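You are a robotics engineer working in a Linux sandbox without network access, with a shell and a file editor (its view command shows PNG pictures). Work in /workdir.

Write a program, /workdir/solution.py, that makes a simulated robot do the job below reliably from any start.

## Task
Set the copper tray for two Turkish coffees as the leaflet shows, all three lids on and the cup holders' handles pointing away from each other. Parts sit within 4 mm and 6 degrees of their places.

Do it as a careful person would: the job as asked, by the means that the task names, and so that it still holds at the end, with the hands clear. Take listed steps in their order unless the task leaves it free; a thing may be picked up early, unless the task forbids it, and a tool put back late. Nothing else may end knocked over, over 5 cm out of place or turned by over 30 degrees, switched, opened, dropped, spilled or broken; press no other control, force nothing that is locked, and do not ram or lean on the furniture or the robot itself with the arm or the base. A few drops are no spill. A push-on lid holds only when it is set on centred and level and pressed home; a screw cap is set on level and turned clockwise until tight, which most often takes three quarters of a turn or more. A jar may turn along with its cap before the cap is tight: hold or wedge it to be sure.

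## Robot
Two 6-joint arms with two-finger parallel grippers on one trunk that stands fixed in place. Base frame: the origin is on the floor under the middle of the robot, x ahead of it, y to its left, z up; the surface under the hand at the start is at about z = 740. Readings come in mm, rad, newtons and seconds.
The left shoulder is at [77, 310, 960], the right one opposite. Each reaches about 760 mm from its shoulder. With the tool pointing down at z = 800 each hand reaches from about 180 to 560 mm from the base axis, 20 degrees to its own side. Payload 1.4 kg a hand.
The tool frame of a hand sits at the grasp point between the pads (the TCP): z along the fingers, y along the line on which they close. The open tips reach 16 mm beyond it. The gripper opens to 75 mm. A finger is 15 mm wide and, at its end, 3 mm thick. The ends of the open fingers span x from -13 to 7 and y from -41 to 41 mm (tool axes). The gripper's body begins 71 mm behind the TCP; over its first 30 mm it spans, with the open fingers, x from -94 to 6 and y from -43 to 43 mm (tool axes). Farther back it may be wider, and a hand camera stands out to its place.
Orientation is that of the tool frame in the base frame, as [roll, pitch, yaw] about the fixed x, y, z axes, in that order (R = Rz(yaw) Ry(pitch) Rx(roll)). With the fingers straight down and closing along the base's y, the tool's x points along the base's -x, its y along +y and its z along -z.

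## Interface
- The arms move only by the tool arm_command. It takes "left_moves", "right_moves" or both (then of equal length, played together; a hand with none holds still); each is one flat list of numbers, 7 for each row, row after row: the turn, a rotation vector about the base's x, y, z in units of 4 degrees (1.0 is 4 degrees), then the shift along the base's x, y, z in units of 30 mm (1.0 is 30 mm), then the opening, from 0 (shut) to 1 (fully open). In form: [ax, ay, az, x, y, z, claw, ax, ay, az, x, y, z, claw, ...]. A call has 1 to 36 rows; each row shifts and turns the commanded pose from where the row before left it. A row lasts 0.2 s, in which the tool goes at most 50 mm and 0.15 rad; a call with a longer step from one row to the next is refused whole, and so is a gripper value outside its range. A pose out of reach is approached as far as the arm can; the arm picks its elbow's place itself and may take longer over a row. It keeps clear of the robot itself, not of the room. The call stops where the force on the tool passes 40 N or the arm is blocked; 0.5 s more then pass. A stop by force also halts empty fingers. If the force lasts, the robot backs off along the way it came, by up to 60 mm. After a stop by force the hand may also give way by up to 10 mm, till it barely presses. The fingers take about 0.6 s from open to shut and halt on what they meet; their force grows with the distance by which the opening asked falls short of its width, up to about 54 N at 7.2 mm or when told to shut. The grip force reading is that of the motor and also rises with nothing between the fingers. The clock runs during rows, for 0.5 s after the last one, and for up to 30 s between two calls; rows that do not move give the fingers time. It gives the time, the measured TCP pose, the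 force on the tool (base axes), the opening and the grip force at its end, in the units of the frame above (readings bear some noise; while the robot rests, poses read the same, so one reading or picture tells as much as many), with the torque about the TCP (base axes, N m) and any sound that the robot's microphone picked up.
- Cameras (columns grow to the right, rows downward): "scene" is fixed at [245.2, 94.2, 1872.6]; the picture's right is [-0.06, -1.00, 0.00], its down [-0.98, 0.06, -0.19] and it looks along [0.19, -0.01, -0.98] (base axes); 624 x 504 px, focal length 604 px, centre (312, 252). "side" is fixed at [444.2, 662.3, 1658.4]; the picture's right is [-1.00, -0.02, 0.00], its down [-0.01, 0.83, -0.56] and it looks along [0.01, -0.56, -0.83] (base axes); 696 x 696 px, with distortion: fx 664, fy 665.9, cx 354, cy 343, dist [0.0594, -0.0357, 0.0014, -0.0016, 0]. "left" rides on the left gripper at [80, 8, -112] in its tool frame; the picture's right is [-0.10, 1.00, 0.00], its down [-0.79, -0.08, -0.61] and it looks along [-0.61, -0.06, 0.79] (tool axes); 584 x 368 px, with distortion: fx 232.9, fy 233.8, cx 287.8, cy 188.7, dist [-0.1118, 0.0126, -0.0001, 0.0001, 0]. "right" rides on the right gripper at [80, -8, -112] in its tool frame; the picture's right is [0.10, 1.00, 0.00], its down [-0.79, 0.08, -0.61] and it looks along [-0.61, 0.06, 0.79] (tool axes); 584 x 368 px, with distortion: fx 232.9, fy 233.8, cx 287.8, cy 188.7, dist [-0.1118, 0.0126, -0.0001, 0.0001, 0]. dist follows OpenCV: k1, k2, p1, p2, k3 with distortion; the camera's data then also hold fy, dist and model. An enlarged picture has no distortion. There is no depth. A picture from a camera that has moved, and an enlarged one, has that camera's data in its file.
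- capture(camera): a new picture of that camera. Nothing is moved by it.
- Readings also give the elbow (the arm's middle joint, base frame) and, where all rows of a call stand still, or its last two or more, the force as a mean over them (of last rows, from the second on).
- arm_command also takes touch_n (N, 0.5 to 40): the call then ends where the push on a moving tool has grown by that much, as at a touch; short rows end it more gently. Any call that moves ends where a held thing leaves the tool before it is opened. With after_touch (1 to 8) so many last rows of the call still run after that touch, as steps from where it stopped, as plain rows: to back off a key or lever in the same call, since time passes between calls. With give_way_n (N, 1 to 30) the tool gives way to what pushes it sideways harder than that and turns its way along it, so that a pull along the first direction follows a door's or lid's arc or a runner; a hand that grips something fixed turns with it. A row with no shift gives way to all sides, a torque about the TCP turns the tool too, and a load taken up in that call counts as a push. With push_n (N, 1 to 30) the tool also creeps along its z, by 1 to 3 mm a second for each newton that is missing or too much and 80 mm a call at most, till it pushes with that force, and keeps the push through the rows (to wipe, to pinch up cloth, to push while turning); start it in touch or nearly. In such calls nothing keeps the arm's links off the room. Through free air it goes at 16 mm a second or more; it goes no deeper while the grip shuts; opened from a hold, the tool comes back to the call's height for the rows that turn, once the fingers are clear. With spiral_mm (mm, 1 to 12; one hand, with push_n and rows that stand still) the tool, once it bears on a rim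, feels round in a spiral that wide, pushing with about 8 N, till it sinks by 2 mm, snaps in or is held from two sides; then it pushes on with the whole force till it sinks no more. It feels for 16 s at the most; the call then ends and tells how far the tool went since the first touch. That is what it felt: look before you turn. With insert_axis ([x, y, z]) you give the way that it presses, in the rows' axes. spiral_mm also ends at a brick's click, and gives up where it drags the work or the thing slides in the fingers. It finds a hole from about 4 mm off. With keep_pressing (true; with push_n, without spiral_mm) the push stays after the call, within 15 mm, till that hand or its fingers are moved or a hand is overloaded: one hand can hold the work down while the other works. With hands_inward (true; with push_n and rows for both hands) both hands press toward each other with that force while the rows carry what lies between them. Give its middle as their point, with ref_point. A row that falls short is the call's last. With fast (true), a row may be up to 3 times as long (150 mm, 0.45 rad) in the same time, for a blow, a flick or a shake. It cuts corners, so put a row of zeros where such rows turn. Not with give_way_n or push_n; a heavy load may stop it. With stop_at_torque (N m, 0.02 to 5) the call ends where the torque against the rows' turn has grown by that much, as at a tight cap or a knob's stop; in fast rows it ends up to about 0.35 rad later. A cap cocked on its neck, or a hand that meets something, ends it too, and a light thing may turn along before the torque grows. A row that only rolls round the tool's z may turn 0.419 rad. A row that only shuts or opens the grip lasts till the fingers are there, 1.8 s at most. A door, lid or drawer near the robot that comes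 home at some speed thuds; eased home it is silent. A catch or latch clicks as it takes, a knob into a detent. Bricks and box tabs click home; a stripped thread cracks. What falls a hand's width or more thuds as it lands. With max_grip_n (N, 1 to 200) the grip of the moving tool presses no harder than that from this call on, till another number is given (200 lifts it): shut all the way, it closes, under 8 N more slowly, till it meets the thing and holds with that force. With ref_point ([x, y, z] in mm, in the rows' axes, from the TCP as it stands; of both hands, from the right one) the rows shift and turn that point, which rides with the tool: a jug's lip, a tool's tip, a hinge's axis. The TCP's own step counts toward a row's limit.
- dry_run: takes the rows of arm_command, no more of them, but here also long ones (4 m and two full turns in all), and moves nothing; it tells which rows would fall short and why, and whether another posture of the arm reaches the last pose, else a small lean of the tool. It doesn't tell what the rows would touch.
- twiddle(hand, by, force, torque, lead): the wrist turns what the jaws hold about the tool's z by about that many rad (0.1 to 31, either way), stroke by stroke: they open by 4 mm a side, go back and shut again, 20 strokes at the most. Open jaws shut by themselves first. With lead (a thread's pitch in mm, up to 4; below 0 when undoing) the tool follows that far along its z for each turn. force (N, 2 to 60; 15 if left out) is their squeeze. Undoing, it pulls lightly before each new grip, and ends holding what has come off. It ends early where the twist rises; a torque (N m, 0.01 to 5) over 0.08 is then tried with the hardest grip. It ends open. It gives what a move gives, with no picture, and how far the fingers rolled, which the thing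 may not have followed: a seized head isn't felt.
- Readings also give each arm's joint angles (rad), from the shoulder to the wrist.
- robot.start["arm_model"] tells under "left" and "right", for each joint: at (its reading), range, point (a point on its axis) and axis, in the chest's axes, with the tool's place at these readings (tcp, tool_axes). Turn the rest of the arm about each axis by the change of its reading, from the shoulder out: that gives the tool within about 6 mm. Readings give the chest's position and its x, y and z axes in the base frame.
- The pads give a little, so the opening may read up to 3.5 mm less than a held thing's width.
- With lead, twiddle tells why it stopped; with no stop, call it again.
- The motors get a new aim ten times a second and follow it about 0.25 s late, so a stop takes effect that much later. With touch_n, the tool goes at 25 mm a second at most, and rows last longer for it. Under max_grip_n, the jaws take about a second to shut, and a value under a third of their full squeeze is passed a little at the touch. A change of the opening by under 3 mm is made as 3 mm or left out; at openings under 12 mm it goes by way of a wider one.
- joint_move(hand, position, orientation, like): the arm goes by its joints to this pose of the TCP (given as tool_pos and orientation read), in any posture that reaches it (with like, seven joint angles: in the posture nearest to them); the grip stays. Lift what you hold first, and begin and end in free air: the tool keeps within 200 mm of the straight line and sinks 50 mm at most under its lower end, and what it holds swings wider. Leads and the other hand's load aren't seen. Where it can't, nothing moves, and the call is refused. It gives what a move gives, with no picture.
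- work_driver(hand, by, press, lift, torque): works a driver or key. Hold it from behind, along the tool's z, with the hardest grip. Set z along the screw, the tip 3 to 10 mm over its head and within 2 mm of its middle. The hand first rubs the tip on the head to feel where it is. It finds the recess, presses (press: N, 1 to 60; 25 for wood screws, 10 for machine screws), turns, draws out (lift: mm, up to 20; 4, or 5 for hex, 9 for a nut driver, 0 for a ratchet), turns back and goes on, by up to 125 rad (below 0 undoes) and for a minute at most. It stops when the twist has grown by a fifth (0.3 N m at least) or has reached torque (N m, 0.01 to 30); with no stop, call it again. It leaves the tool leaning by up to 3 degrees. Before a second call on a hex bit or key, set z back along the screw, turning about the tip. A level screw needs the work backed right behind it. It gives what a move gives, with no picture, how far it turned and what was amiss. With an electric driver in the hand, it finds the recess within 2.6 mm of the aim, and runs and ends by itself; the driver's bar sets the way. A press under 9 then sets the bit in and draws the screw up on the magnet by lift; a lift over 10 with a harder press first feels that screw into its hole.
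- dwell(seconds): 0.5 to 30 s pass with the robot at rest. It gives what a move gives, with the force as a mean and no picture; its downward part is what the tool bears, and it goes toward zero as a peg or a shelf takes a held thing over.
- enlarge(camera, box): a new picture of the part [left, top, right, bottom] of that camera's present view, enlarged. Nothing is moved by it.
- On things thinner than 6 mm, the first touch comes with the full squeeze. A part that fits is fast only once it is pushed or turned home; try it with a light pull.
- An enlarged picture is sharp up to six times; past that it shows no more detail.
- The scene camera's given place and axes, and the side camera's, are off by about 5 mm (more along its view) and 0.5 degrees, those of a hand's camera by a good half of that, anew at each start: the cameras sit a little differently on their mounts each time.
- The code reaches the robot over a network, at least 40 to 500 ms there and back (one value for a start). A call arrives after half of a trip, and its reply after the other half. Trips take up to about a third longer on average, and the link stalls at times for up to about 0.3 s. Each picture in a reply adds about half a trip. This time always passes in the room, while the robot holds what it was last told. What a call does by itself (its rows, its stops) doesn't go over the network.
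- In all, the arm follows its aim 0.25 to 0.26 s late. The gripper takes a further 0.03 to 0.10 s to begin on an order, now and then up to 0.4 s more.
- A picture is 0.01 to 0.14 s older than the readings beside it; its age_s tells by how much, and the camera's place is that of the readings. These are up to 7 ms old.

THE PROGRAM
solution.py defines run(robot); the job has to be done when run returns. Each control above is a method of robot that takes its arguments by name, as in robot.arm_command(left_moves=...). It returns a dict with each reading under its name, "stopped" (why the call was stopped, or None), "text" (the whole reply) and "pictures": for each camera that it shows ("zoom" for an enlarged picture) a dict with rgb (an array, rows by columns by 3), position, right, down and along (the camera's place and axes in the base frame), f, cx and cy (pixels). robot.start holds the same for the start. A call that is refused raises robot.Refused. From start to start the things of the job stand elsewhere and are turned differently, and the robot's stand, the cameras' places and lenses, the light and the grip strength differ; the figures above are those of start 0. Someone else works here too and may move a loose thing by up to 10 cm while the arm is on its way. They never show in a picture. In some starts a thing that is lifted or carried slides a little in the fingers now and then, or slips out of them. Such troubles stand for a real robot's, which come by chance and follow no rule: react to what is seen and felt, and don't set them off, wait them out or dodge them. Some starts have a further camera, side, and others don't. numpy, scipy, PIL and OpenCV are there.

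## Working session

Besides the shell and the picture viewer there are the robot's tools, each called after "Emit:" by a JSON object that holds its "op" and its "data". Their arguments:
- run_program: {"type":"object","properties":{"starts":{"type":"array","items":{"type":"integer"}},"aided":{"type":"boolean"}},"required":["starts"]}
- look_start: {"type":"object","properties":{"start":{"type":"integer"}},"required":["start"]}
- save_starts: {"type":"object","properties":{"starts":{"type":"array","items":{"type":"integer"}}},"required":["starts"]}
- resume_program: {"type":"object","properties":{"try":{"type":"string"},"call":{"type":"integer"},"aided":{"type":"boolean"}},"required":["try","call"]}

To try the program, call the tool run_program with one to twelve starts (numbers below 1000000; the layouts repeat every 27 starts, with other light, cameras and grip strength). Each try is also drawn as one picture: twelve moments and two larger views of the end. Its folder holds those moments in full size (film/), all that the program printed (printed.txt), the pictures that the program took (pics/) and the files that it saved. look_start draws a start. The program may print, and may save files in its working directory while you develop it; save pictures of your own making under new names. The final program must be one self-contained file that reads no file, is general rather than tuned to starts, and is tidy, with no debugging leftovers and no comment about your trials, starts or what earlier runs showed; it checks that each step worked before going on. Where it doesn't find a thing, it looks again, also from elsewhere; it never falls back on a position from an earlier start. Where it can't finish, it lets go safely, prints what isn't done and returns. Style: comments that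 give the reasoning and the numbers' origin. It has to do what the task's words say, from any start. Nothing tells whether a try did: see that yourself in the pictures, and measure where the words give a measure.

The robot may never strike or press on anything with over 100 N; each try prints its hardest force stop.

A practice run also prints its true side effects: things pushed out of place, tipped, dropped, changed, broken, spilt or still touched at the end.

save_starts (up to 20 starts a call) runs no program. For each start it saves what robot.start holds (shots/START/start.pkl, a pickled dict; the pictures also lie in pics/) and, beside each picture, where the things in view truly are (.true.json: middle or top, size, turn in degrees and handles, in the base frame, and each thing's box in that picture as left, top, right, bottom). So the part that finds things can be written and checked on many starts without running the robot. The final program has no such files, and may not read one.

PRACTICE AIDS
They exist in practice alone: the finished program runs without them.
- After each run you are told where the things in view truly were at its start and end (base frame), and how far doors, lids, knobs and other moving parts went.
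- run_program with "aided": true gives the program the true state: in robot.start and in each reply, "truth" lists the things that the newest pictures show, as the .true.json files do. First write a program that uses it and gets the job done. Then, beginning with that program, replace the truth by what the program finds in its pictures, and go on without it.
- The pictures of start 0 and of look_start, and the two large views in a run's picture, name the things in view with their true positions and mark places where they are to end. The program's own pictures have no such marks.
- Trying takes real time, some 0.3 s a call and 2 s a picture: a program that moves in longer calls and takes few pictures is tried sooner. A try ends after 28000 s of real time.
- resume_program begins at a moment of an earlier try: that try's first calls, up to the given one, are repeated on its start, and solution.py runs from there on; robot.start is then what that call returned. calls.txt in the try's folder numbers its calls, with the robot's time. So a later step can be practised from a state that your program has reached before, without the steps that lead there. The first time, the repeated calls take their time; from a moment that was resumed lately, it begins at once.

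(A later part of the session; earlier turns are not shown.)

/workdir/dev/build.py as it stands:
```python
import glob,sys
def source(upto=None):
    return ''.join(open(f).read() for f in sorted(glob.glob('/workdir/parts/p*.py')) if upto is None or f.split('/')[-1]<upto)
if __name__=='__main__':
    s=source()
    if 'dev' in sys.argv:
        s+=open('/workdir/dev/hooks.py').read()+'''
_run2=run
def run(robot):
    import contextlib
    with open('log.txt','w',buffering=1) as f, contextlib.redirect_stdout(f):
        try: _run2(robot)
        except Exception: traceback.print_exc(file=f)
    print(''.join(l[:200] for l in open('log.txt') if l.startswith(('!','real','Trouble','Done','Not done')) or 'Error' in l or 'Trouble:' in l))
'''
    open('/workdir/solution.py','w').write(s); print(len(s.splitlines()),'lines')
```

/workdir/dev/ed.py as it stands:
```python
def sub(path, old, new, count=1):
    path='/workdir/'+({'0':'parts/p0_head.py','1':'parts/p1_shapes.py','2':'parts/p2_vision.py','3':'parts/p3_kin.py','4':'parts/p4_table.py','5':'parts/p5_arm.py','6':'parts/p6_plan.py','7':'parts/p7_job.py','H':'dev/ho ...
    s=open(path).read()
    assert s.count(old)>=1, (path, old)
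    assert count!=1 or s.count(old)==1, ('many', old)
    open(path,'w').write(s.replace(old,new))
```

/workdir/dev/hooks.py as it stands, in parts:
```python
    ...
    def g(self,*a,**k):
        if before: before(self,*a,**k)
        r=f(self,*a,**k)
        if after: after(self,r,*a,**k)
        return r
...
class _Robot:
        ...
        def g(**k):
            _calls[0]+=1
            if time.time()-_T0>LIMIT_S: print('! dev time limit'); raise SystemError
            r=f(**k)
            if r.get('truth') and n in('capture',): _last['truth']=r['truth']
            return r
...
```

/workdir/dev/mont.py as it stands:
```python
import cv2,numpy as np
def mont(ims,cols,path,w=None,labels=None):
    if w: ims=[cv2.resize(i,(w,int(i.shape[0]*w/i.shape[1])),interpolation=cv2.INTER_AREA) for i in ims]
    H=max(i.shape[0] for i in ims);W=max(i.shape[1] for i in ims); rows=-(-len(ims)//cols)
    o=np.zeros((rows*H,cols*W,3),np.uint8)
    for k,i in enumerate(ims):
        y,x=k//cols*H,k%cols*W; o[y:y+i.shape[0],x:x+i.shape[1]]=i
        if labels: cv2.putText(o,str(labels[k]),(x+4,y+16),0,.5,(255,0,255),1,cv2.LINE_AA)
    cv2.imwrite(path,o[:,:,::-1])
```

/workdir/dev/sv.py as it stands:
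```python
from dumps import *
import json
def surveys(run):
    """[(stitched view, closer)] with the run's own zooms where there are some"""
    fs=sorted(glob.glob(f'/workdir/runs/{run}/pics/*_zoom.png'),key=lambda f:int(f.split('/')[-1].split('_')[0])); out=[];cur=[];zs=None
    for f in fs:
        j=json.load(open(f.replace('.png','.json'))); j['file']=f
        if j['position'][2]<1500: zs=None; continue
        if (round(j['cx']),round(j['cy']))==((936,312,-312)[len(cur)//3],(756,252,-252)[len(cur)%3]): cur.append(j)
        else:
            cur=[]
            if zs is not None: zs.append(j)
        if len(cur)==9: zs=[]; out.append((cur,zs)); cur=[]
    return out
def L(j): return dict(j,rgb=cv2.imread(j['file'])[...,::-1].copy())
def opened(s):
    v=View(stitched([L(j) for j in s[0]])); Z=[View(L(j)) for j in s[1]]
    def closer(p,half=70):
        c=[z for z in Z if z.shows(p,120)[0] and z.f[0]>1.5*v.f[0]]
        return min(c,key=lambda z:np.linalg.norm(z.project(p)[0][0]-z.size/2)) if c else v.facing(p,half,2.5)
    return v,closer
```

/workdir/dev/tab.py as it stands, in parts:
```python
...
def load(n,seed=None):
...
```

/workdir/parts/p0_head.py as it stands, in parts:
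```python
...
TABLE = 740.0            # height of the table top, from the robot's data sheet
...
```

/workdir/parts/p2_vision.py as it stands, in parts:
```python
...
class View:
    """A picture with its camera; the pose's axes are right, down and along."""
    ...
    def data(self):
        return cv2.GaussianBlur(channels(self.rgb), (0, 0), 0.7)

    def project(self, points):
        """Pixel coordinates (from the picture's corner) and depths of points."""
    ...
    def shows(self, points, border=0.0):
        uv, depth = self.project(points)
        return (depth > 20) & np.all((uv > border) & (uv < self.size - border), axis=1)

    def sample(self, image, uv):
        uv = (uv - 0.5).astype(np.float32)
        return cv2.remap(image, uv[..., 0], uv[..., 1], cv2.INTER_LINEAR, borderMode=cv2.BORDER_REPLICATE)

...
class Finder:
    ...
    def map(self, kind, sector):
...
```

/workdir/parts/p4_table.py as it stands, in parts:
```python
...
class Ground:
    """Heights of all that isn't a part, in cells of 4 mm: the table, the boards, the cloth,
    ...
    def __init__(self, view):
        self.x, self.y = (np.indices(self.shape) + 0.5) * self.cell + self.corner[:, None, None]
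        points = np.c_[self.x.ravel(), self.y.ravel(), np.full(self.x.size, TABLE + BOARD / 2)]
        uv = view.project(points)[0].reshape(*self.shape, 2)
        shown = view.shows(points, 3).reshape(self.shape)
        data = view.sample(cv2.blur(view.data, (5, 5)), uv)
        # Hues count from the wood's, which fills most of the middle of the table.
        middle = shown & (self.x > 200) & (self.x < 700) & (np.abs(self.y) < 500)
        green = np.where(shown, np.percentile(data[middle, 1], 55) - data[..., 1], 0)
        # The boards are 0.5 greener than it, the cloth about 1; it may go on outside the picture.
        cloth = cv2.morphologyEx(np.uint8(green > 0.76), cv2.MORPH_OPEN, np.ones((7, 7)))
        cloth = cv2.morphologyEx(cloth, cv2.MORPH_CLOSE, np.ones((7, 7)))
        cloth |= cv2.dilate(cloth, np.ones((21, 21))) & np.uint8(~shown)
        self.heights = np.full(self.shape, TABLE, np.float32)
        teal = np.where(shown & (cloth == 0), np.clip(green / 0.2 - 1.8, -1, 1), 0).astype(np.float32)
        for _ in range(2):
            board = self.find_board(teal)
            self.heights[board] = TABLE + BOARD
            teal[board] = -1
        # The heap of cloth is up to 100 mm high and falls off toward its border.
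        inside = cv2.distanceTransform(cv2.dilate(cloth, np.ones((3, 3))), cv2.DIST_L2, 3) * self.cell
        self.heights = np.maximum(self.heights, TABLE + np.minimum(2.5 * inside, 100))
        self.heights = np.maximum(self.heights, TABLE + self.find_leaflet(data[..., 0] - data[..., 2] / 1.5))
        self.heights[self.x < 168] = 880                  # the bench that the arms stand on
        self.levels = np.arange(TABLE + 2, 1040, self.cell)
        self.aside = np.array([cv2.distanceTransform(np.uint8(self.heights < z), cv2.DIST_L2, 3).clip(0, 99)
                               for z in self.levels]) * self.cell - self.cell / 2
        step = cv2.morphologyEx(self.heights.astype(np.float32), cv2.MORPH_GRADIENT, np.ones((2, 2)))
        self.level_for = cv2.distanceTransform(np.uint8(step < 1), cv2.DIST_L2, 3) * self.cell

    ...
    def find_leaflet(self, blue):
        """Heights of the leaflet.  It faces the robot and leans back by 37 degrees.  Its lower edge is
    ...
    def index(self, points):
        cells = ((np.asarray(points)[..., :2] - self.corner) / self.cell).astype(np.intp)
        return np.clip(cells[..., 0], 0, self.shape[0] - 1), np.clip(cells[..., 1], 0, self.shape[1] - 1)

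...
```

View /workdir/pics/a.png

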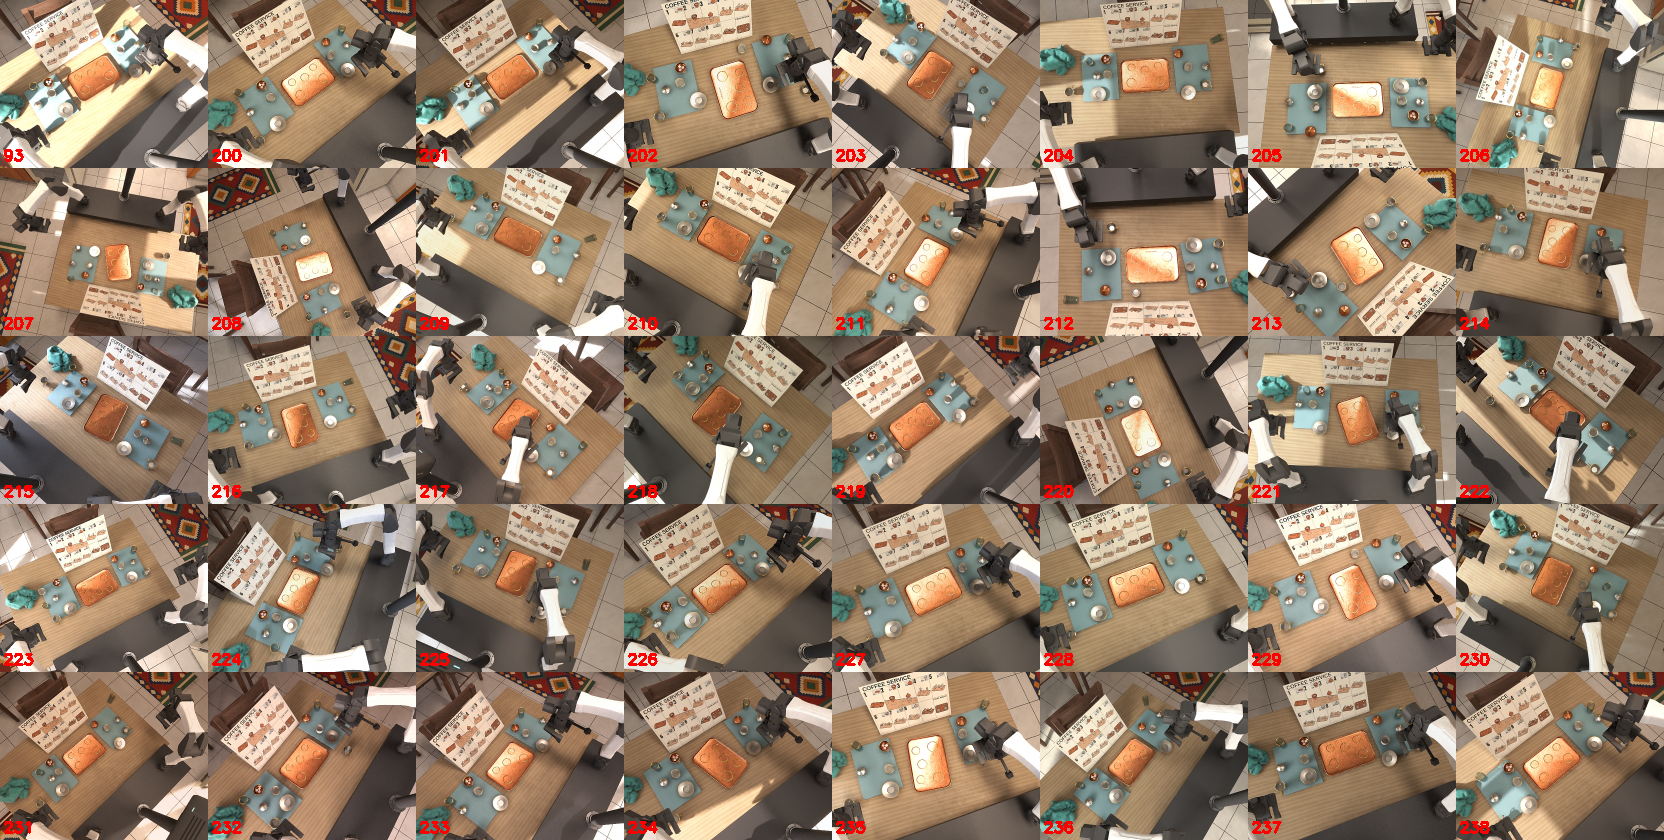

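```bash
cd /workdir; python - <<'E'
import json
j=json.load(open('shots/93/pics/000_scene.true.json')); print(j.keys()); 
for k in j:
    if isinstance(j[k],list): print([t for t in j[k] if 'board' in t['name'] or 'shirt' in t['name']])
E
cat > dev/t66.py <<'E'
from core import *
import json,os
def shot(s):
    st=pickle.load(open(f'/workdir/shots/{s}/start.pkl','rb')); j=json.load(open(f'/workdir/shots/{s}/pics/000_scene.true.json'))
    T=[v for v in j.values() if isinstance(v,list) and v and isinstance(v[0],dict)][0]
    return View(st['pictures']['scene']),T
def boards(T,x,y,m=0):
    out=[]
    for t in T:
        if 'board' in t['name']:
            a=math.radians(t['yaw']); u,v=x-t['centre'][0],y-t['centre'][1]
            out.append(np.maximum(np.abs(u*math.cos(a)+v*math.sin(a))-110,np.abs(v*math.cos(a)-u*math.sin(a))-145)<m)
    return out
S=sorted(map(int,os.listdir('/workdir/shots')))
if __name__=='__main__':
  for s in S:
    v,T=shot(s); x,y=(np.indices(Ground.shape)+.5)*4+Ground.corner[:,None,None]
    P=np.c_[x.ravel(),y.ravel(),np.full(x.size,744)]; uv=v.project(P)[0].reshape(*x.shape,2); shown=v.shows(P,3).reshape(x.shape)
    d=v.sample(cv2.blur(v.data,(2,2)),uv); mid=shown&(x>200)&(x<700)&(np.abs(y)<500)
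    B=[b&shown for b in boards(T,x,y,-6) ]; near=np.any(boards(T,x,y,25),0)&~np.any(boards(T,x,y,8),0)&shown
    if not B: continue
    b=np.any(B,0); w=np.percentile(d[mid,1],55)
    c=[t for t in T if 'shirt' in t['name']]; cl=shown&(np.hypot(x-c[0]['centre'][0],y-c[0]['centre'][1])<35) if c else shown&False
    f=lambda m,k,q:np.percentile(k[m],q).round(2) if m.any() else None
    if w-np.percentile(d[b,1],30)<0.48 or s in (0,1,2): print(s,'w %.2f'%w,'rg board',f(b,d[...,1],[10,30,50,70]),'wood',f(near,d[...,1],[10,30,50]),'cloth',f(cl,d[...,1],[30,70]),'rb board',f(b,d[...,1]+d[...,2],[30,70]),'wood',f(near,d[...,1]+d[...,2],[10,30]),'L',f(b,d[...,0],[50]))
E
cd dev; python t66.py
```

```text
dict_keys(['time_s', 'things'])
[{'name': 'cup board', 'centre': [536.0, 268.0, 744.0], 'size': [220.0, 290.0, 8.0], 'yaw': -91.0, 'tilt': 0, 'foot_top_z': [740.0, 748.0], 'box': [71, 221, 238, 397]}, {'name': 'sweets board', 'centre': [545.0, -325.0, 744.0], 'size': [220.0, 290.0, 8.0], 'yaw': -90.0, 'tilt': 0, 'foot_top_z': [740.0, 748.0], 'box': [303, 76, 440, 223]}, {'name': 'teal t-shirt', 'centre': [666.0, 511.0, 771.0], 'corners': [[763.0, 475.0, 757.0], [674.0, 621.0, 791.0], [567.0, 485.0, 753.0], [641.0, 397.0, 743.0]], 'top_z': 837.0, 'own_corners': [[700.0, 483.0, 742.0], [642.0, 494.0, 741.0], [580.0, 479.0, 741.0], [714.0, 548.0, 741.0]], 'lies_open': 0.2, 'neck': [609.0, 526.0, 762.0], 'box': [0, 275, 73, 369]}]
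0 w 0.22 rg board [-0.28 -0.27 -0.26 -0.01] wood [0.06 0.17 0.22] cloth None rb board [-0.24  0.09] wood [0.16 0.52] L [4.9]
1 w 0.11 rg board [-0.4  -0.39 -0.38 -0.35] wood [0.   0.1  0.11] cloth None rb board [-0.45 -0.39] wood [0.23 0.39] L [5.02]
2 w 0.31 rg board [-0.21 -0.2  -0.17 -0.01] wood [0.18 0.28 0.3 ] cloth None rb board [-0.23  0.1 ] wood [0.38 0.6 ] L [4.88]
7 w 0.39 rg board [-0.1  -0.08 -0.05  0.15] wood [0.27 0.39 0.42] cloth [-0.6  -0.52] rb board [-0.    0.31] wood [0.51 0.8 ] L [5.05]
9 w 0.28 rg board [-0.2  -0.19 -0.18  0.08] wood [0.08 0.22 0.28] cloth None rb board [-0.11  0.25] wood [0.27 0.61] L [5.08]
10 w 0.28 rg board [-0.21 -0.19 -0.18  0.01] wood [0.12 0.27 0.29] cloth None rb board [-0.12  0.16] wood [0.28 0.68] L [5.07]
12 w 0.36 rg board [-0.12 -0.1  -0.09 -0.06] wood [0.25 0.36 0.37] cloth [-0.62 -0.57] rb board [0.01 0.07] wood [0.61 0.82] L [5.07]
16 w 0.28 rg board [-0.19 -0.17 -0.16 -0.02] wood [0.18 0.29 0.31] cloth None rb board [-0.18  0.02] wood [0.34 0.62] L [5.05]
17 w 0.23 rg board [-0.25 -0.23 -0.21 -0.18] wood [0.04 0.19 0.26] cloth [-0.72 -0.63] rb board [-0.14 -0.05] wood [0.24 0.56] L [4.76]
31 w 0.17 rg board [-0.32 -0.3  -0.29 -0.2 ] wood [-0.08  0.12  0.15] cloth None rb board [-0.34 -0.18] wood [0.01 0.37] L [5.12]
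33 w 0.37 rg board [-0.1  -0.09 -0.08  0.04] wood [0.21 0.35 0.39] cloth None rb board [0.01 0.18] wood [0.38 0.76] L [4.96]
35 w 0.32 rg board [-0.18 -0.16 -0.07  0.14] wood [0.18 0.31 0.34] cloth None rb board [-0.16  0.2 ] wood [0.32 0.63] L [4.7]
39 w 0.24 rg board [-0.24 -0.23 -0.22 -0.18] wood [0.09 0.24 0.27] cloth [-0.75 -0.68] rb board [-0.24 -0.16] wood [0.16 0.56] L [4.93]
93 w 0.11 rg board [-0.22 -0.15 -0.05 -0.  ] wood [0.01 0.1  0.18] cloth [-0.7  -0.67] rb board [-0.13 -0.  ] wood [0.23 0.36] L [5.41]
200 w 0.31 rg board [-0.18 -0.17 -0.16 -0.08] wood [0.17 0.3  0.32] cloth [-0.69 -0.66] rb board [-0.08  0.03] wood [0.37 0.74] L [5.01]
201 w 0.28 rg board [-0.2  -0.19 -0.17 -0.08] wood [0.12 0.24 0.32] cloth [-0.69 -0.65] rb board [-0.14  0.02] wood [0.26 0.61] L [5.3]
202 w 0.29 rg board [-0.2  -0.19 -0.17  0.04] wood [0.15 0.29 0.3 ] cloth [-0.7  -0.62] rb board [-0.11  0.2 ] wood [0.35 0.71] L [4.97]
205 w 0.26 rg board [-0.23 -0.22 -0.21 -0.13] wood [0.19 0.25 0.26] cloth None rb board [-0.17 -0.02] wood [0.5  0.63] L [5.06]
211 w 0.33 rg board [-0.17 -0.14 -0.12 -0.09] wood [0.18 0.3  0.35] cloth None rb board [-0.07  0.02] wood [0.38 0.72] L [5.07]
212 w 0.31 rg board [-0.18 -0.17 -0.16 -0.11] wood [0.25 0.31 0.32] cloth None rb board [-0.14 -0.06] wood [0.53 0.66] L [5.]
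214 w 0.31 rg board [-0.17 -0.16 -0.13  0.14] wood [0.16 0.29 0.33] cloth None rb board [-0.07  0.31] wood [0.34 0.72] L [4.84]
224 w 0.23 rg board [-0.26 -0.24 -0.23 -0.15] wood [0.1  0.22 0.25] cloth None rb board [-0.26 -0.12] wood [0.21 0.54] L [4.93]
226 w 0.29 rg board [-0.2  -0.18 -0.16  0.  ] wood [-0.03  0.25  0.29] cloth [-0.68 -0.62] rb board [-0.09  0.17] wood [0.13 0.65] L [4.9]
229 w 0.32 rg board [-0.17 -0.16 -0.15 -0.1 ] wood [0.18 0.31 0.32] cloth [-0.66 -0.62] rb board [-0.13 -0.03] wood [0.32 0.69] L [5.18]
235 w 0.32 rg board [-0.17 -0.16 -0.14  0.13] wood [0.17 0.3  0.34] cloth None rb board [-0.1   0.24] wood [0.33 0.71] L [5.02]
```

```bash
cd /workdir; cat > dev/t67.py <<'E'
from t66 import *
bad=0
for s in S:
    v,T=shot(s); g=Ground(v); B=boards(T,g.x,g.y); est=(g.heights==748); other=g.heights>748
    errs=[]
    for b in B:
        near=cv2.dilate(np.uint8(b),np.ones((21,21)))>0
        errs.append(round(float(((b^est)&near&~other).sum()/b.sum()),2))
    extra=(est&~(cv2.dilate(np.uint8(np.any(B,0)),np.ones((21,21)))>0)).sum() if B else est.sum()
    L=[t for t in T if 'leaflet' in t['name']]; lf=''
    if L:
        c=L[0]['centre']; col=g.heights[:,g.index(c)[1]]; row=g.heights[-5]>900
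        lf=(round(g.x[(g.x[:,0]>600)&(col>750),0].min()-c[0]),round(g.y[0,row].mean()-c[1]))
    cl=[t for t in T if 'shirt' in t['name']]; ch=g.heights[g.index(cl[0]['centre'])] if cl else None
    print(s,errs,extra,lf,ch,end=' | ') if max(errs+[0])>.07 or (extra and len(B)==2) or (ch and ch<830) or (lf and (abs(lf[0]+100)>14 or abs(lf[1])>25)) else None
E
cd dev; python t67.py; cat > /tmp/e4.py <<'E'
import sys; sys.path.insert(0,'/workdir/dev')
from ed import sub
sub(4,'''        # Hues count from the wood's, which fills most of the middle of the table.
        middle = shown & (self.x > 200) & (self.x < 700) & (np.abs(self.y) < 500)
''','''        glare = view.sample(view.rgb, uv).max(axis=-1) > 245
        # Hues count from the wood's, which fills most of the middle of the table.
        middle = shown & ~glare & (self.x > 200) & (self.x < 700) & (np.abs(self.y) < 500)
''')
sub(4,'''        self.heights = np.full(self.shape, TABLE, np.float32)
        teal = np.where(shown & (cloth == 0), np.clip(green / 0.2 - 1.8, -1, 1), 0).astype(np.float32)
''','''        leaflet = self.find_leaflet(data[..., 0] - data[..., 2] / 1.5)
        # In the sun's glare the hues are cut off: the boards turn white, while the wood stays yellow.
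        teal = np.where(glare, 1.3 - (data[..., 1] + data[..., 2]) / 0.1, green / 0.2 - 1.8)
        teal = np.where(shown & (cloth == 0) & (leaflet == 0), np.clip(teal, -1, 1), 0).astype(np.float32)
        self.heights = np.full(self.shape, TABLE, np.float32)
''')
sub(4,'''        self.heights = np.maximum(self.heights, TABLE + np.minimum(2.5 * inside, 100))
        self.heights = np.maximum(self.heights, TABLE + self.find_leaflet(data[..., 0] - data[..., 2] / 1.5))
''','''        self.heights = np.maximum(self.heights, TABLE + np.maximum(np.minimum(2.5 * inside, 100), leaflet))
''')
E
python /tmp/e4.py; echo; echo; python t67.py
```

```text
0 [0.1, 0.15] 0  None | 2 [0.11] 3987  None | 5 [0.05, 0.11] 0  840.0 | 6 [0.15] 4015  None | 7 [1.0, 0.05] 0  840.0 | 8 [0.12, 0.11] 0  None | 9 [0.14, 1.0] 0  None | 10 [0.09, 0.12] 0  None | 11 [0.1, 0.1] 0  None | 12 [0.13, 0.09] 0  840.0 | 13 [0.1, 0.06] 0  840.0 | 14 [0.09] 4015  None | 15 [0.05, 0.03] 0  740.0 | 16 [0.05, 0.09] 0  None | 17 [0.2, 0.16] 0  840.0 | 18 [0.08, 0.05] 0  None | 19 [0.24, 0.26] 0  None | 20 [0.21, 0.18] 0  None | 21 [1.0, 0.07] 0  None | 22 [0.01, 0.04] 0  776.9359741210938 | 23 [0.09, 0.09] 0  None | 25 [0.25, 0.21] 0  None | 26 [1.0, 0.11] 0  840.0 | 27 [0.23, 0.26] 0  None | 28 [0.05, 0.08] 0  840.0 | 29 [0.14, 0.13] 0  None | 30 [0.08, 0.04] 0  None | 31 [0.2] 4015  None | 32 [1.0, 0.04] 0  None | 33 [0.07, 0.1] 0  None | 35 [1.0, 0.06] 0  None | 36 [0.22] 4015  None | 37 [0.32, 0.27] 0  None | 38 [0.11, 0.09] 0  None | 39 [0.06, 0.08] 0  840.0 | 93 [1.0, 1.0] 0  806.8499755859375 | 200 [0.05, 0.11] 0  840.0 | 201 [0.09, 0.04] 0  840.0 | 202 [1.0, 0.07] 0  840.0 | 203 [0.05, 0.09] 0  None | 204 [0.11] 4015  None | 205 [0.1, 0.1] 0  None | 208 [0.1] 4015  None | 210 [1.0, 0.15] 0  None | 211 [0.12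, 0.11] 0  None | 212 [0.1, 0.04] 0  None | 213 [0.08, 0.07] 0  None | 214 [1.0, 0.01] 0  None | 215 [0.12, 0.04] 0  840.0 | 216 [0.21] 3981  None | 217 [0.19, 0.12] 0  840.0 | 218 [0.08, 0.05] 0  None | 219 [0.18, 0.15] 0  None | 220 [0.15] 4015  740.0 | 221 [1.0, 0.09] 0  None | 222 [0.05, 0.08] 0  None | 223 [0.14] 3989  840.0 | 225 [0.09, 0.09] 0  840.0 | 226 [0.12, 0.22] 0  809.72900390625 | 227 [1.0, 0.12] 0  None | 232 [0.09, 0.1] 0  None | 233 [0.12, 0.16] 0  840.0 | 234 [0.1, 0.11] 0  None | 235 [1.0, 0.11] 0  None | 236 [0.07, 0.1] 0  None | 237 [0.08, 0.11] 0  835.5 | 238 [0.11, 0.12] 0  None | 

0 [0.1, 0.15] 0  None | 2 [0.11] 3987  None | 5 [0.05, 0.09] 0  840.0 | 6 [0.15] 4015  None | 7 [1.0, 0.05] 0  840.0 | 8 [0.12, 0.11] 0  None | 9 [0.14, 1.0] 0  None | 10 [0.09, 0.09] 0  None | 11 [0.1, 0.1] 0  None | 12 [0.13, 0.09] 0  840.0 | 13 [0.1, 0.06] 0  840.0 | 15 [0.05, 0.03] 0  740.0 | 16 [1.03, 0.09] 3905  None | 17 [0.2, 0.16] 0  840.0 | 18 [0.08, 0.05] 0  None | 19 [0.24, 0.26] 0  None | 20 [0.21, 0.18] 0  None | 21 [1.0, 0.07] 0  None | 22 [0.01, 0.04] 0  776.9360008239746 | 23 [0.09, 0.09] 0  None | 25 [0.25, 0.21] 0  None | 26 [1.0, 0.11] 0  840.0 | 27 [0.2, 0.26] 0  None | 28 [0.05, 0.08] 0  840.0 | 29 [0.14, 0.13] 0  None | 30 [0.08, 0.04] 0  None | 31 [0.18] 4015  None | 32 [1.0, 0.04] 0  None | 33 [0.07, 0.1] 0  None | 35 [1.0, 0.06] 0  None | 36 [0.22] 4015  None | 37 [0.32, 0.27] 0  None | 38 [0.11, 0.09] 0  None | 39 [0.06, 0.08] 0  840.0 | 200 [0.05, 0.11] 0  840.0 | 201 [0.09, 0.04] 0  840.0 | 202 [1.0, 0.07] 0  840.0 | 203 [0.05, 0.09] 0  None | 204 [0.11] 4015  None | 205 [0.1, 0.1] 0  None | 208 [0.1] 4015  None | 210 [1.0, 0.15] 0  None | 211 [0.12, 0.09] 0  None | 212 [0.1, 0.04] 0  None | 213 [0.08, 0.07] 0  None | 214 [1.0, 0.01] 0  None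 | 215 [0.12, 0.04] 0  840.0 | 216 [0.21] 3981  None | 217 [0.19, 0.12] 0  840.0 | 218 [0.08, 0.05] 0  None | 219 [0.18, 0.15] 0  None | 220 [0.15] 4015  740.0 | 221 [1.0, 0.09] 0  None | 222 [0.05, 0.08] 0  None | 223 [0.14] 3989  840.0 | 225 [0.05, 0.09] 0  840.0 | 226 [0.12, 0.22] 0  809.7289962768555 | 227 [1.0, 0.09] 0  None | 232 [0.09, 0.1] 0  None | 233 [0.12, 0.16] 0  840.0 | 234 [0.1, 0.11] 0  None | 235 [1.0, 0.11] 0  None | 236 [0.07, 0.1] 0  None | 237 [0.08, 0.11] 0  835.5 | 238 [0.11, 0.12] 0  None | 
```

```bash
cd /workdir; ls; cat parts/p4*
```

```text
dev
kin0.py
parts
parts_bak1
parts_bak2
parts_bak3
parts_bak4
parts_bak5
parts_bak6
pics
runs
shots
show.py
solution.py
start0
tables
tr.py


# ------------------------------------------------------------------ the map of the table

PARTS = {BOWL: 1, BOWL_LID: 1, GLASS: 2, SAUCER: 2, HOLDER: 2, CUP: 2, CUP_LID: 2}     # from the leaflet
# What sits on what, and how much higher its foot is then.
SITS_ON = {BOWL_LID: (BOWL, 38.6), HOLDER: (SAUCER, 3.8), CUP: (HOLDER, 13.9), CUP_LID: (CUP, 39.4)}


class Ground:
    """Heights of all that isn't a part, in cells of 4 mm: the table, the boards, the cloth,
    the leaflet and the robot's own bench."""

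    cell, corner, shape = 4.0, np.array([60.0, -800.0]), (235, 400)

    def __init__(self, view):
        self.x, self.y = (np.indices(self.shape) + 0.5) * self.cell + self.corner[:, None, None]
        points = np.c_[self.x.ravel(), self.y.ravel(), np.full(self.x.size, TABLE + BOARD / 2)]
        uv = view.project(points)[0].reshape(*self.shape, 2)
        shown = view.shows(points, 3).reshape(self.shape)
        data = view.sample(cv2.blur(view.data, (5, 5)), uv)
        glare = view.sample(view.rgb, uv).max(axis=-1) > 245
        # Hues count from the wood's, which fills most of the middle of the table.
        middle = shown & ~glare & (self.x > 200) & (self.x < 700) & (np.abs(self.y) < 500)
        green = np.where(shown, np.percentile(data[middle, 1], 55) - data[..., 1], 0)
        # The boards are 0.5 greener than it, the cloth about 1; it may go on outside the picture.
        cloth = cv2.morphologyEx(np.uint8(green > 0.76), cv2.MORPH_OPEN, np.ones((7, 7)))
        cloth = cv2.morphologyEx(cloth, cv2.MORPH_CLOSE, np.ones((7, 7)))
        cloth |= cv2.dilate(cloth, np.ones((21, 21))) & np.uint8(~shown)
        leaflet = self.find_leaflet(data[..., 0] - data[..., 2] / 1.5)
        # In the sun's glare the hues are cut off: the boards turn white, while the wood stays yellow.
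        teal = np.where(glare, 1.3 - (data[..., 1] + data[..., 2]) / 0.1, green / 0.2 - 1.8)
        teal = np.where(shown & (cloth == 0) & (leaflet == 0), np.clip(teal, -1, 1), 0).astype(np.float32)
        self.heights = np.full(self.shape, TABLE, np.float32)
        for _ in range(2):
            board = self.find_board(teal)
            self.heights[board] = TABLE + BOARD
            teal[board] = -1
        # The heap of cloth is up to 100 mm high and falls off toward its border.
        inside = cv2.distanceTransform(cv2.dilate(cloth, np.ones((3, 3))), cv2.DIST_L2, 3) * self.cell
        self.heights = np.maximum(self.heights, TABLE + np.maximum(np.minimum(2.5 * inside, 100), leaflet))
        self.heights[self.x < 168] = 880                  # the bench that the arms stand on
        self.levels = np.arange(TABLE + 2, 1040, self.cell)
        self.aside = np.array([cv2.distanceTransform(np.uint8(self.heights < z), cv2.DIST_L2, 3).clip(0, 99)
                               for z in self.levels]) * self.cell - self.cell / 2
        step = cv2.morphologyEx(self.heights.astype(np.float32), cv2.MORPH_GRADIENT, np.ones((2, 2)))
        self.level_for = cv2.distanceTransform(np.uint8(step < 1), cv2.DIST_L2, 3) * self.cell

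    def find_board(self, teal):
        """The cells of the rectangle of 220 by 290 mm that holds the most teal and has the least round it."""
        best, area = 0.25, np.zeros(self.shape, bool)
        u, v = (np.indices((101, 101)) - 50) * self.cell
        for yaw in np.radians(np.arange(0, 180, 1.5)):
            def beyond(u, v):
                return np.maximum(np.abs(u * math.cos(yaw) + v * math.sin(yaw)) - 145,
                                  np.abs(v * math.cos(yaw) - u * math.sin(yaw)) - 110)
            d = beyond(u, v)
            kernel = np.clip(-d / 3, -1, 1) * (d < 12) * np.where(d < -12, 0.2, 1)
            scores = cv2.filter2D(teal, -1, np.float32(kernel / np.abs(kernel).sum()), borderType=cv2.BORDER_CONSTANT)
            at = np.unravel_index(scores.argmax(), self.shape)
            if scores[at] > best:
                best, area = scores[at], beyond(self.x - self.x[at], self.y - self.y[at]) < 0
        return area

    def find_leaflet(self, blue):
        """Heights of the leaflet.  It faces the robot and leans back by 37 degrees.  Its lower edge is
        410 mm long; behind the parts, no other step from wood to something bluer is as long."""
        step = np.clip(np.roll(blue, -2, axis=0) - np.roll(blue, 2, axis=0), -0.25, 0.25)
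        edge = cv2.blur(np.float32(step), (103, 1)) * (self.x > 620) * (self.x < 790)
        at = np.unravel_index(edge.argmax(), self.shape)
        across = np.abs(self.y - self.y[at]) < 230
        return np.clip((self.x - self.x[at] + 10) / math.tan(math.radians(37)), 0, 280) * across

    def index(self, points):
        cells = ((np.asarray(points)[..., :2] - self.corner) / self.cell).astype(np.intp)
        return np.clip(cells[..., 0], 0, self.shape[0] - 1), np.clip(cells[..., 1], 0, self.shape[1] - 1)

    def distance(self, points):
        i, j = self.index(points)
        level = np.clip((points[..., 2] - TABLE) / self.cell, 0, len(self.levels) - 1).astype(np.intp)
        above = points[..., 2] - self.heights[i, j]
        return np.where(above < 0, above, np.minimum(above, self.aside[level, i, j]))

    def support(self, point, radius):
        """The height that a foot of this radius stands on, and whether that is sure to be level."""
        at = self.index(point)
        if self.level_for[at] > radius + 6 and self.heights[at] < TABLE + BOARD + 1:
            return float(self.heights[at]), True
        return TABLE + BOARD / 2, False


def find_tray(view, like=None):
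    """The tray in the scene picture.  Its rim gives the place.  The rings tell which way round it
    is; if they are covered, it is taken to lie about like before."""
    top = view.facing(np.array([480.0, 50.0, TABLE + 8]), 480, 0.5, along=-UP)
    finder, guesses = Finder(top), []
    for yaw in np.radians(np.arange(0, 180, 3)):
        rows = Thing(TRAY, Pose([480, 50, TABLE], about_z(yaw))).edges(top.pose.p, 2.5)
        score, shift = finder.best(rows[rows[:, 9] == PLAIN], 95)[0]
        guesses.append((score, yaw, top.ray_to(top.size / 2 + shift, TABLE + 8)))
    trays = []
    for _, yaw, point in sorted(guesses, key=lambda g: -g[0])[:3]:
        for flip in (0, math.pi):
            if like is None or math.cos(yaw + flip - like.pose.yaw) >= 0:
                tray = Thing(TRAY, Pose([*point[:2], TABLE], about_z(yaw + flip)))
                fit([view], [tray], [loose(tray, 8, 0.1, 0.05, 4)], [8, 5, 3, 2])
                trays.append(tray)
    return max(trays, key=lambda tray: tray.score + tray.gold)


def turn_to_handle(view, holder, screens, known=True):
    """Turns a holder about its axis to where the picture shows its handle, and tells whether it did.
    Each sample that is found speaks for a turn, each that isn't against it: a handle in plain view
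    gathers 5 or more that way, other edges under 2.  A known turn yields only to a clear case."""
    start, evidence = holder.pose, []
    poses = [start * Pose(R=about_z(angle)) for angle in np.radians(np.arange(0, 360, 3))]
    for holder.pose in poses:
        rows = holder.edges(view.pose.p, 3.0, screens, handle_only=True)
        rows = rows[view.shows(rows[:, :3], 3)]
        _, offset, strength, _ = view.measure(rows, 3.0) if len(rows) else (0, np.zeros((0, 1)), 0, 0)
        evidence.append(((strength * np.exp(-0.5 * offset ** 2)).max(axis=1) - 0.35).sum())
    holder.pose = start if known and max(evidence) < max(evidence[0] + 3, 2) else poses[np.argmax(evidence)]
    return holder.pose is not start


# How a part may rest, from the likely to the unlikely: standing, also on a board's edge; lying on a level; leaning.
STANDING, LYING, LEANING = MANNERS = range(3)


def attitudes(shape, manner):
    """The azimuths and tilts of a shape's axis to look for."""
    if manner == STANDING:
        return [(0.0, 0.0)] + [(a, math.radians(18)) for a in np.arange(6) * math.pi / 3]
    tilts = shape.rests[1:] if manner == LYING else np.radians(np.arange(33, 170, 14))
    return [(a, tilt) for tilt in tilts for a in (np.arange(24) * math.pi / 12 if tilt < 3 else [0.0])]


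def guesses(view, point, reach, shapes, manner, count=1):
    """The best places of the shapes' outlines within reach of a point, as (score, part)."""
    finder, found = Finder(view.facing(point, reach + 54, 1.0)), []
    for shape in shapes:
        for azimuth, tilt in attitudes(shape, manner):
            part = Thing(shape, shape.resting(point, TABLE + BOARD / 2, azimuth, tilt))
            height = part.middle[2]
            part.pose = part.pose.shifted(point - part.middle)
            for score, shift in finder.best(part.edges(view.pose.p, 5.0, with_handle=False), 54, count):
                middle = finder.view.ray_to(finder.view.size / 2 + shift, height)
                found.append((score, Thing(shape, part.pose.shifted(middle - point))))
    return sorted(found, key=lambda guess: -guess[0])


def seek(view, part, screens, tool=None):
    """Looks for a part within 20 mm of where it should show, and tells whether it fits clearly better
    elsewhere.  One that a tool holds may also have swung about the line between the pads."""
    start, before, seen = part.pose, part.score, max(part.seen, 1)
    finder, found = Finder(view.facing(part.middle, 80, 1.0)), []
    for angle in np.radians([0, -12, 12, -25, 25] if tool else [0]):
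        part.pose = start.turned(turn(angle * tool.R[:, 1]), tool.p) if tool else start
        shift = finder.best(part.edges(view.pose.p, 4.0, screens), 60)[0][1]
        shift = finder.view.pose.R[:, :2] @ shift
        ray, held_by = unit(part.middle - view.pose.p), tool.R[:, 1] if tool else UP
        if abs(ray @ held_by) > 0.3:               # it stays between the pads, or on what it stands on
            shift -= ray * (shift @ held_by) / (ray @ held_by)
        part.pose = part.pose.shifted(shift)
        fit([view], [part], [loose(part, 4, 4, 7, 7) if tool or not part.flat else loose(part, 4, 0.1, 0.1, 10)],
            [5, 3, 2, 1.5], screens)
        found.append((part.score * min(1, 1.1 * part.seen / seen), part.pose))       # hiding edges is no gain
    score, pose = max(found, key=lambda f: f[0])
    part.score, part.pose = (score, pose) if score > before + 0.08 else (before, start)
    return part.pose is pose


def turn_onto(eye, view, things, screens, astray):
    """Turns a hand's camera till its picture, which may be astray mm off, roughly agrees with the map."""
    rows = np.vstack([thing.edges(view.pose.p, 4.0, screens) for thing in things])
    rows = rows[view.shows(rows[:, :3], 10)]
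    if len(rows):
        finder = Finder(view.facing(rows[:, :3].mean(axis=0), 210 + astray, 1.0))
        (_, shift), roll = max(((finder.best(rows, 210, 1, roll)[0], roll)
                                for roll in np.radians(np.arange(-(astray // 7), astray // 7 + 1))),
                               key=lambda found: found[0][0])
        angle = finder.view.pose.R @ [*(shift[::-1] * [1, -1] / finder.view.f), -roll]
        eye.apply(np.r_[np.cross(angle, eye.pivot - view.pose.p), angle])


class Table:
    """Where the tray and the parts are believed to be."""

    def __init__(self, ground, tray, parts=()):
        self.ground, self.tray, self.parts = ground, tray, list(parts)
        self.past = None               # the last picture in which no part was missed, and their places in it

    def without(self, parts):
        return Table(self.ground, self.tray, [part for part in self.parts if part not in parts])

    @property
    def things(self):
        return [self.tray] + self.parts

    def missing(self):
        return [shape for shape, count in PARTS.items() if sum(p.shape is shape for p in self.parts) < count]

    def on_tray(self, point, margin=0.0):
        return bool(np.all(np.abs(self.tray.pose.into(point)[:2]) < TRAY.half + margin))

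    def support(self, part):
        """The height that a part rests on, and whether that is sure to be level.  A lying part touches
        along a line under its axis."""
        ends, radius = ([0], part.shape.foot) if part.tilt < 35 else ([0, part.shape.height], 3.0)
        points = part.pose.out(np.outer(ends, UP))
        if any(self.on_tray(point, part.shape.foot) for point in points):
            return TABLE + TRAY.floor + 1, False
        supports = {self.ground.support(point, radius) for point in points}
        return supports.pop() if len(supports) == 1 else (TABLE + BOARD / 2, False)

    def clearance(self, balls, radii, skip=()):
        """The least gap between anything on the table and each set of balls (..., n, 3)."""
        gaps = self.ground.distance(balls)
        low, high = balls.reshape(-1, 3).min(axis=0), balls.reshape(-1, 3).max(axis=0)
        for thing in self.things:
            middle, reach = thing.middle, thing.shape.bound + 70
            if thing not in skip and np.all((middle > low - reach) & (middle < high + reach)):
                near = np.sum((balls - middle) ** 2, axis=-1) < reach ** 2
                gaps[near] = np.minimum(gaps[near], thing.shape.distance(thing.pose.into(balls[near])))
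        return (gaps - radii).min(axis=-1)

    def rest(self, view, part, screens):
        """Fits a part that rests on something.  A far camera can't tell its height, so the part is
        slid along the line of sight till it touches what the map has under it.  Gives its merit."""
        for reaches in ([5, 3], [2.5, 1.5]):
            height, level = self.support(part)
            ray = part.middle - view.pose.p
            part.pose = part.pose.shifted(ray * (height - part.lowest) / ray[2])
            part.settle(height, 8 * level)
            freedom = loose(part, 5, 0.2, 0.2) if part.flat else loose(part, 5, 1.5, 10)
            fit([view], [part], [freedom], reaches, screens, with_handle=False)
        if part.shape is HOLDER and part.score > 0.35:
            turn_to_handle(view, part, screens, known=False)
        fit([view], [part], [loose(part, 2, 0.2, 0.2 if part.flat else 4, 4)], [1.5, 1], screens, step=2.0)
        # Odd attitudes need better proof: lying, head down, aslant on a level place, or more so than on a board's edge.
        aslant = np.abs(np.degrees(part.shape.rests) - part.tilt).min()
        odd = part.lying + (part.tilt > 110) + (level and 8 < part.tilt < 35) + 2 * (aslant > 30)
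        return part.score + 0.5 * part.gold - 0.13 * odd

    def search(self, view, closer, manner, screens=()):
        """Looks for the missing parts in a picture, patch by patch.  closer(point) gives an enlarged
        picture of a likely spot; the spot goes to the shape that fits it best."""
        found, spots = [], []
        if not self.missing():
            return
        # Within 3.5 degrees of a patch's middle a part looks much the same.
        half = 0.06 * (view.pose.p[2] - TABLE) + 12
        for x in np.arange(200 + half, 860 + half, 2 * half):
            for y in np.arange(-640 + half, 720 + half, 2 * half):
                point = np.array([x, y, TABLE + 30])
                if view.shows(point + half * np.array([[1, 1, 0], [1, -1, 0], [-1, 1, 0], [-1, -1, 0]]), 8).any():
                    found += guesses(view, point, 1.25 * half, self.missing(), manner, 2)
        for score, guess in sorted(found, key=lambda g: -g[0]):
            if score < 0.25 or len(spots) > 24 or not self.missing():
                break
            if (guess.shape in self.missing() and view.shows(guess.middle, 10)[0]
                    and self.ground.distance(guess.middle) > -25 and not self.taken(guess, view)
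                    and all(np.linalg.norm(guess.middle - spot) > 20 for spot in spots)):
                spots.append(guess.middle)
                self.identify(closer(guess.middle), guess.middle, self.parts + list(screens), max(manner, LYING))

    def search_stacks(self, closer):
        """Looks for the missing parts on those that they fit: one may have slipped into its place.
        One rim can pass for another, so the two together have to fit better than the lower alone."""
        for shape, (lower, height) in SITS_ON.items():
            for base in [part for part in self.parts if part.shape is lower and part.tilt < 8]:
                part = Thing(shape, base.pose * Pose(height * UP))
                if shape in self.missing() and all(np.linalg.norm(p.middle - part.middle) > 8 for p in self.parts):
                    view, others, proofs = closer(part.middle), self.without([base]).parts, []
                    for stack in ([Thing(lower, base.pose)], [Thing(lower, base.pose), part]):
                        freedoms = [Freedom(stack, base.middle, spread_of(2, 0.1, 0.1, 2)), loose(part, 0.3, 0.1, 0.5)]
                        fit([view], stack, freedoms, [3, 2, 1.5], others + stack, step=2.0, with_handle=False)
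                        proofs.append(sum((thing.score - FOUND) * thing.seen for thing in stack))
                    if min(part.score, part.gold) > FOUND and proofs[1] > proofs[0]:
                        self.parts.append(part)

    def identify(self, view, point, screens, last=LEANING):
        """Adds the part that shows near the point, if it is one that is missing."""
        tried = {}
        for manner in range(last + 1):
            found, merits = guesses(view, point, 20, PARTS if manner == STANDING else self.missing(), manner), {}
            for score, part in sorted(found, key=lambda g: -g[0] - 0.05 * (g[1].tilt < 1)):
                if sum(other.shape is part.shape for other in merits) < 3 and score > 0.6 * found[0][0]:
                    merits[part] = self.rest(view, part, screens)
            tried |= merits
            if any(part.tilt < 1 and merit > 1.05 for part, merit in merits.items()):     # it plainly stands
                break
        part = max(tried, key=tried.get, default=None)
        if (part and min(part.score, part.gold) > FOUND and part.shape in self.missing()
                and not self.taken(part, view) and not self.always_there(part)):
            self.parts.append(part)

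    def taken(self, part, view):
        """Whether a known part, or the tray's rings and rim, show where this one is guessed."""
        if any(np.linalg.norm(p.middle - part.middle) < 0.6 * (p.shape.radius + part.shape.radius) for p in self.parts):
            return True
        rows, eye = part.edges(view.pose.p, 5.0), self.tray.pose.into(view.pose.p)
        rays, gold = self.tray.pose.into(rows[:, :3]) - eye, rows[:, 9] != PLAIN
        floor = (eye + rays * (TRAY.ring_z - eye[2]) / rays[:, 2:])[:, :2]
        on_ring = np.any([np.abs(np.linalg.norm(floor - (x, y), axis=1) - r) < 3 for x, y, r in TRAY.rings.values()], 0)
        on_rim = np.abs(TRAY.outside(floor) + 4) < 7
        return on_ring[gold].sum() > 0.38 * gold.sum() or (on_ring | on_rim).sum() > 0.5 * len(rows)

    def always_there(self, part):
        """Whether its outline fits the earlier picture as well, though no part stood there."""
        if not self.past or any(np.linalg.norm(part.middle - middle) < 25 for middle in self.past[1]):
            return False
        twin = Thing(part.shape, part.pose)
        fit([self.past[0]], [twin], [loose(twin, 2, 0.2, 1, 1)], [3, 1.5, 1], self.parts, step=2.0)
        return twin.score > 0.75 * part.score
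```

```bash
cd /workdir/dev; cat t67.py; cat t65.py; cat build.py
```

```text
from t66 import *
bad=0
for s in S:
    v,T=shot(s); g=Ground(v); B=boards(T,g.x,g.y); est=(g.heights==748); other=g.heights>748
    errs=[]
    for b in B:
        near=cv2.dilate(np.uint8(b),np.ones((21,21)))>0
        errs.append(round(float(((b^est)&near&~other).sum()/b.sum()),2))
    extra=(est&~(cv2.dilate(np.uint8(np.any(B,0)),np.ones((21,21)))>0)).sum() if B else est.sum()
    L=[t for t in T if 'leaflet' in t['name']]; lf=''
    if L:
        c=L[0]['centre']; col=g.heights[:,g.index(c)[1]]; row=g.heights[-5]>900
        lf=(round(g.x[(g.x[:,0]>600)&(col>750),0].min()-c[0]),round(g.y[0,row].mean()-c[1]))
    cl=[t for t in T if 'shirt' in t['name']]; ch=g.heights[g.index(cl[0]['centre'])] if cl else None
    print(s,errs,extra,lf,ch,end=' | ') if max(errs+[0])>.07 or (extra and len(B)==2) or (ch and ch<830) or (lf and (abs(lf[0]+100)>14 or abs(lf[1])>25)) else None
from sv import *
v,c=opened(surveys(sys.argv[1])[int(sys.argv[2])]); g=Ground(v)
points=np.c_[g.x.ravel(),g.y.ravel(),np.full(g.x.size,744)]
uv=v.project(points)[0].reshape(*g.shape,2); im=v.sample(v.rgb,uv); data=v.sample(cv2.blur(v.data,(5,5)),uv)
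shown=v.shows(points,3).reshape(g.shape); middle = shown & (g.x > 200) & (g.x < 700) & (np.abs(g.y) < 500)
green=np.percentile(data[middle,1],55)-data[...,1]
h=np.clip((g.heights-740)*12,0,255).astype(np.uint8)
G=np.clip(green*255,0,255).astype(np.uint8)
print([round(float(green[g.index([x,y])]),2) for x,y in ((500,300),(480,-330),(300,0),(666,511))])
out=np.vstack([im[::-1,::-1],np.dstack([G]*3)[::-1,::-1],np.dstack([h]*3)[::-1,::-1]])
cv2.imwrite('/workdir/pics/a.png',cv2.resize(out[...,::-1],None,fx=1.5,fy=1.5))
import glob,sys
def source(upto=None):
    return ''.join(open(f).read() for f in sorted(glob.glob('/workdir/parts/p*.py')) if upto is None or f.split('/')[-1]<upto)
if __name__=='__main__':
    s=source()
    if 'dev' in sys.argv:
        s+=open('/workdir/dev/hooks.py').read()+'''
_run2=run
def run(robot):
    import contextlib
    with open('log.txt','w',buffering=1) as f, contextlib.redirect_stdout(f):
        try: _run2(robot)
        except Exception: traceback.print_exc(file=f)
    print(''.join(l[:200] for l in open('log.txt') if l.startswith(('!','real','Trouble','Done','Not done')) or 'Error' in l or 'Trouble:' in l))
'''
    open('/workdir/solution.py','w').write(s); print(len(s.splitlines()),'lines')
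```

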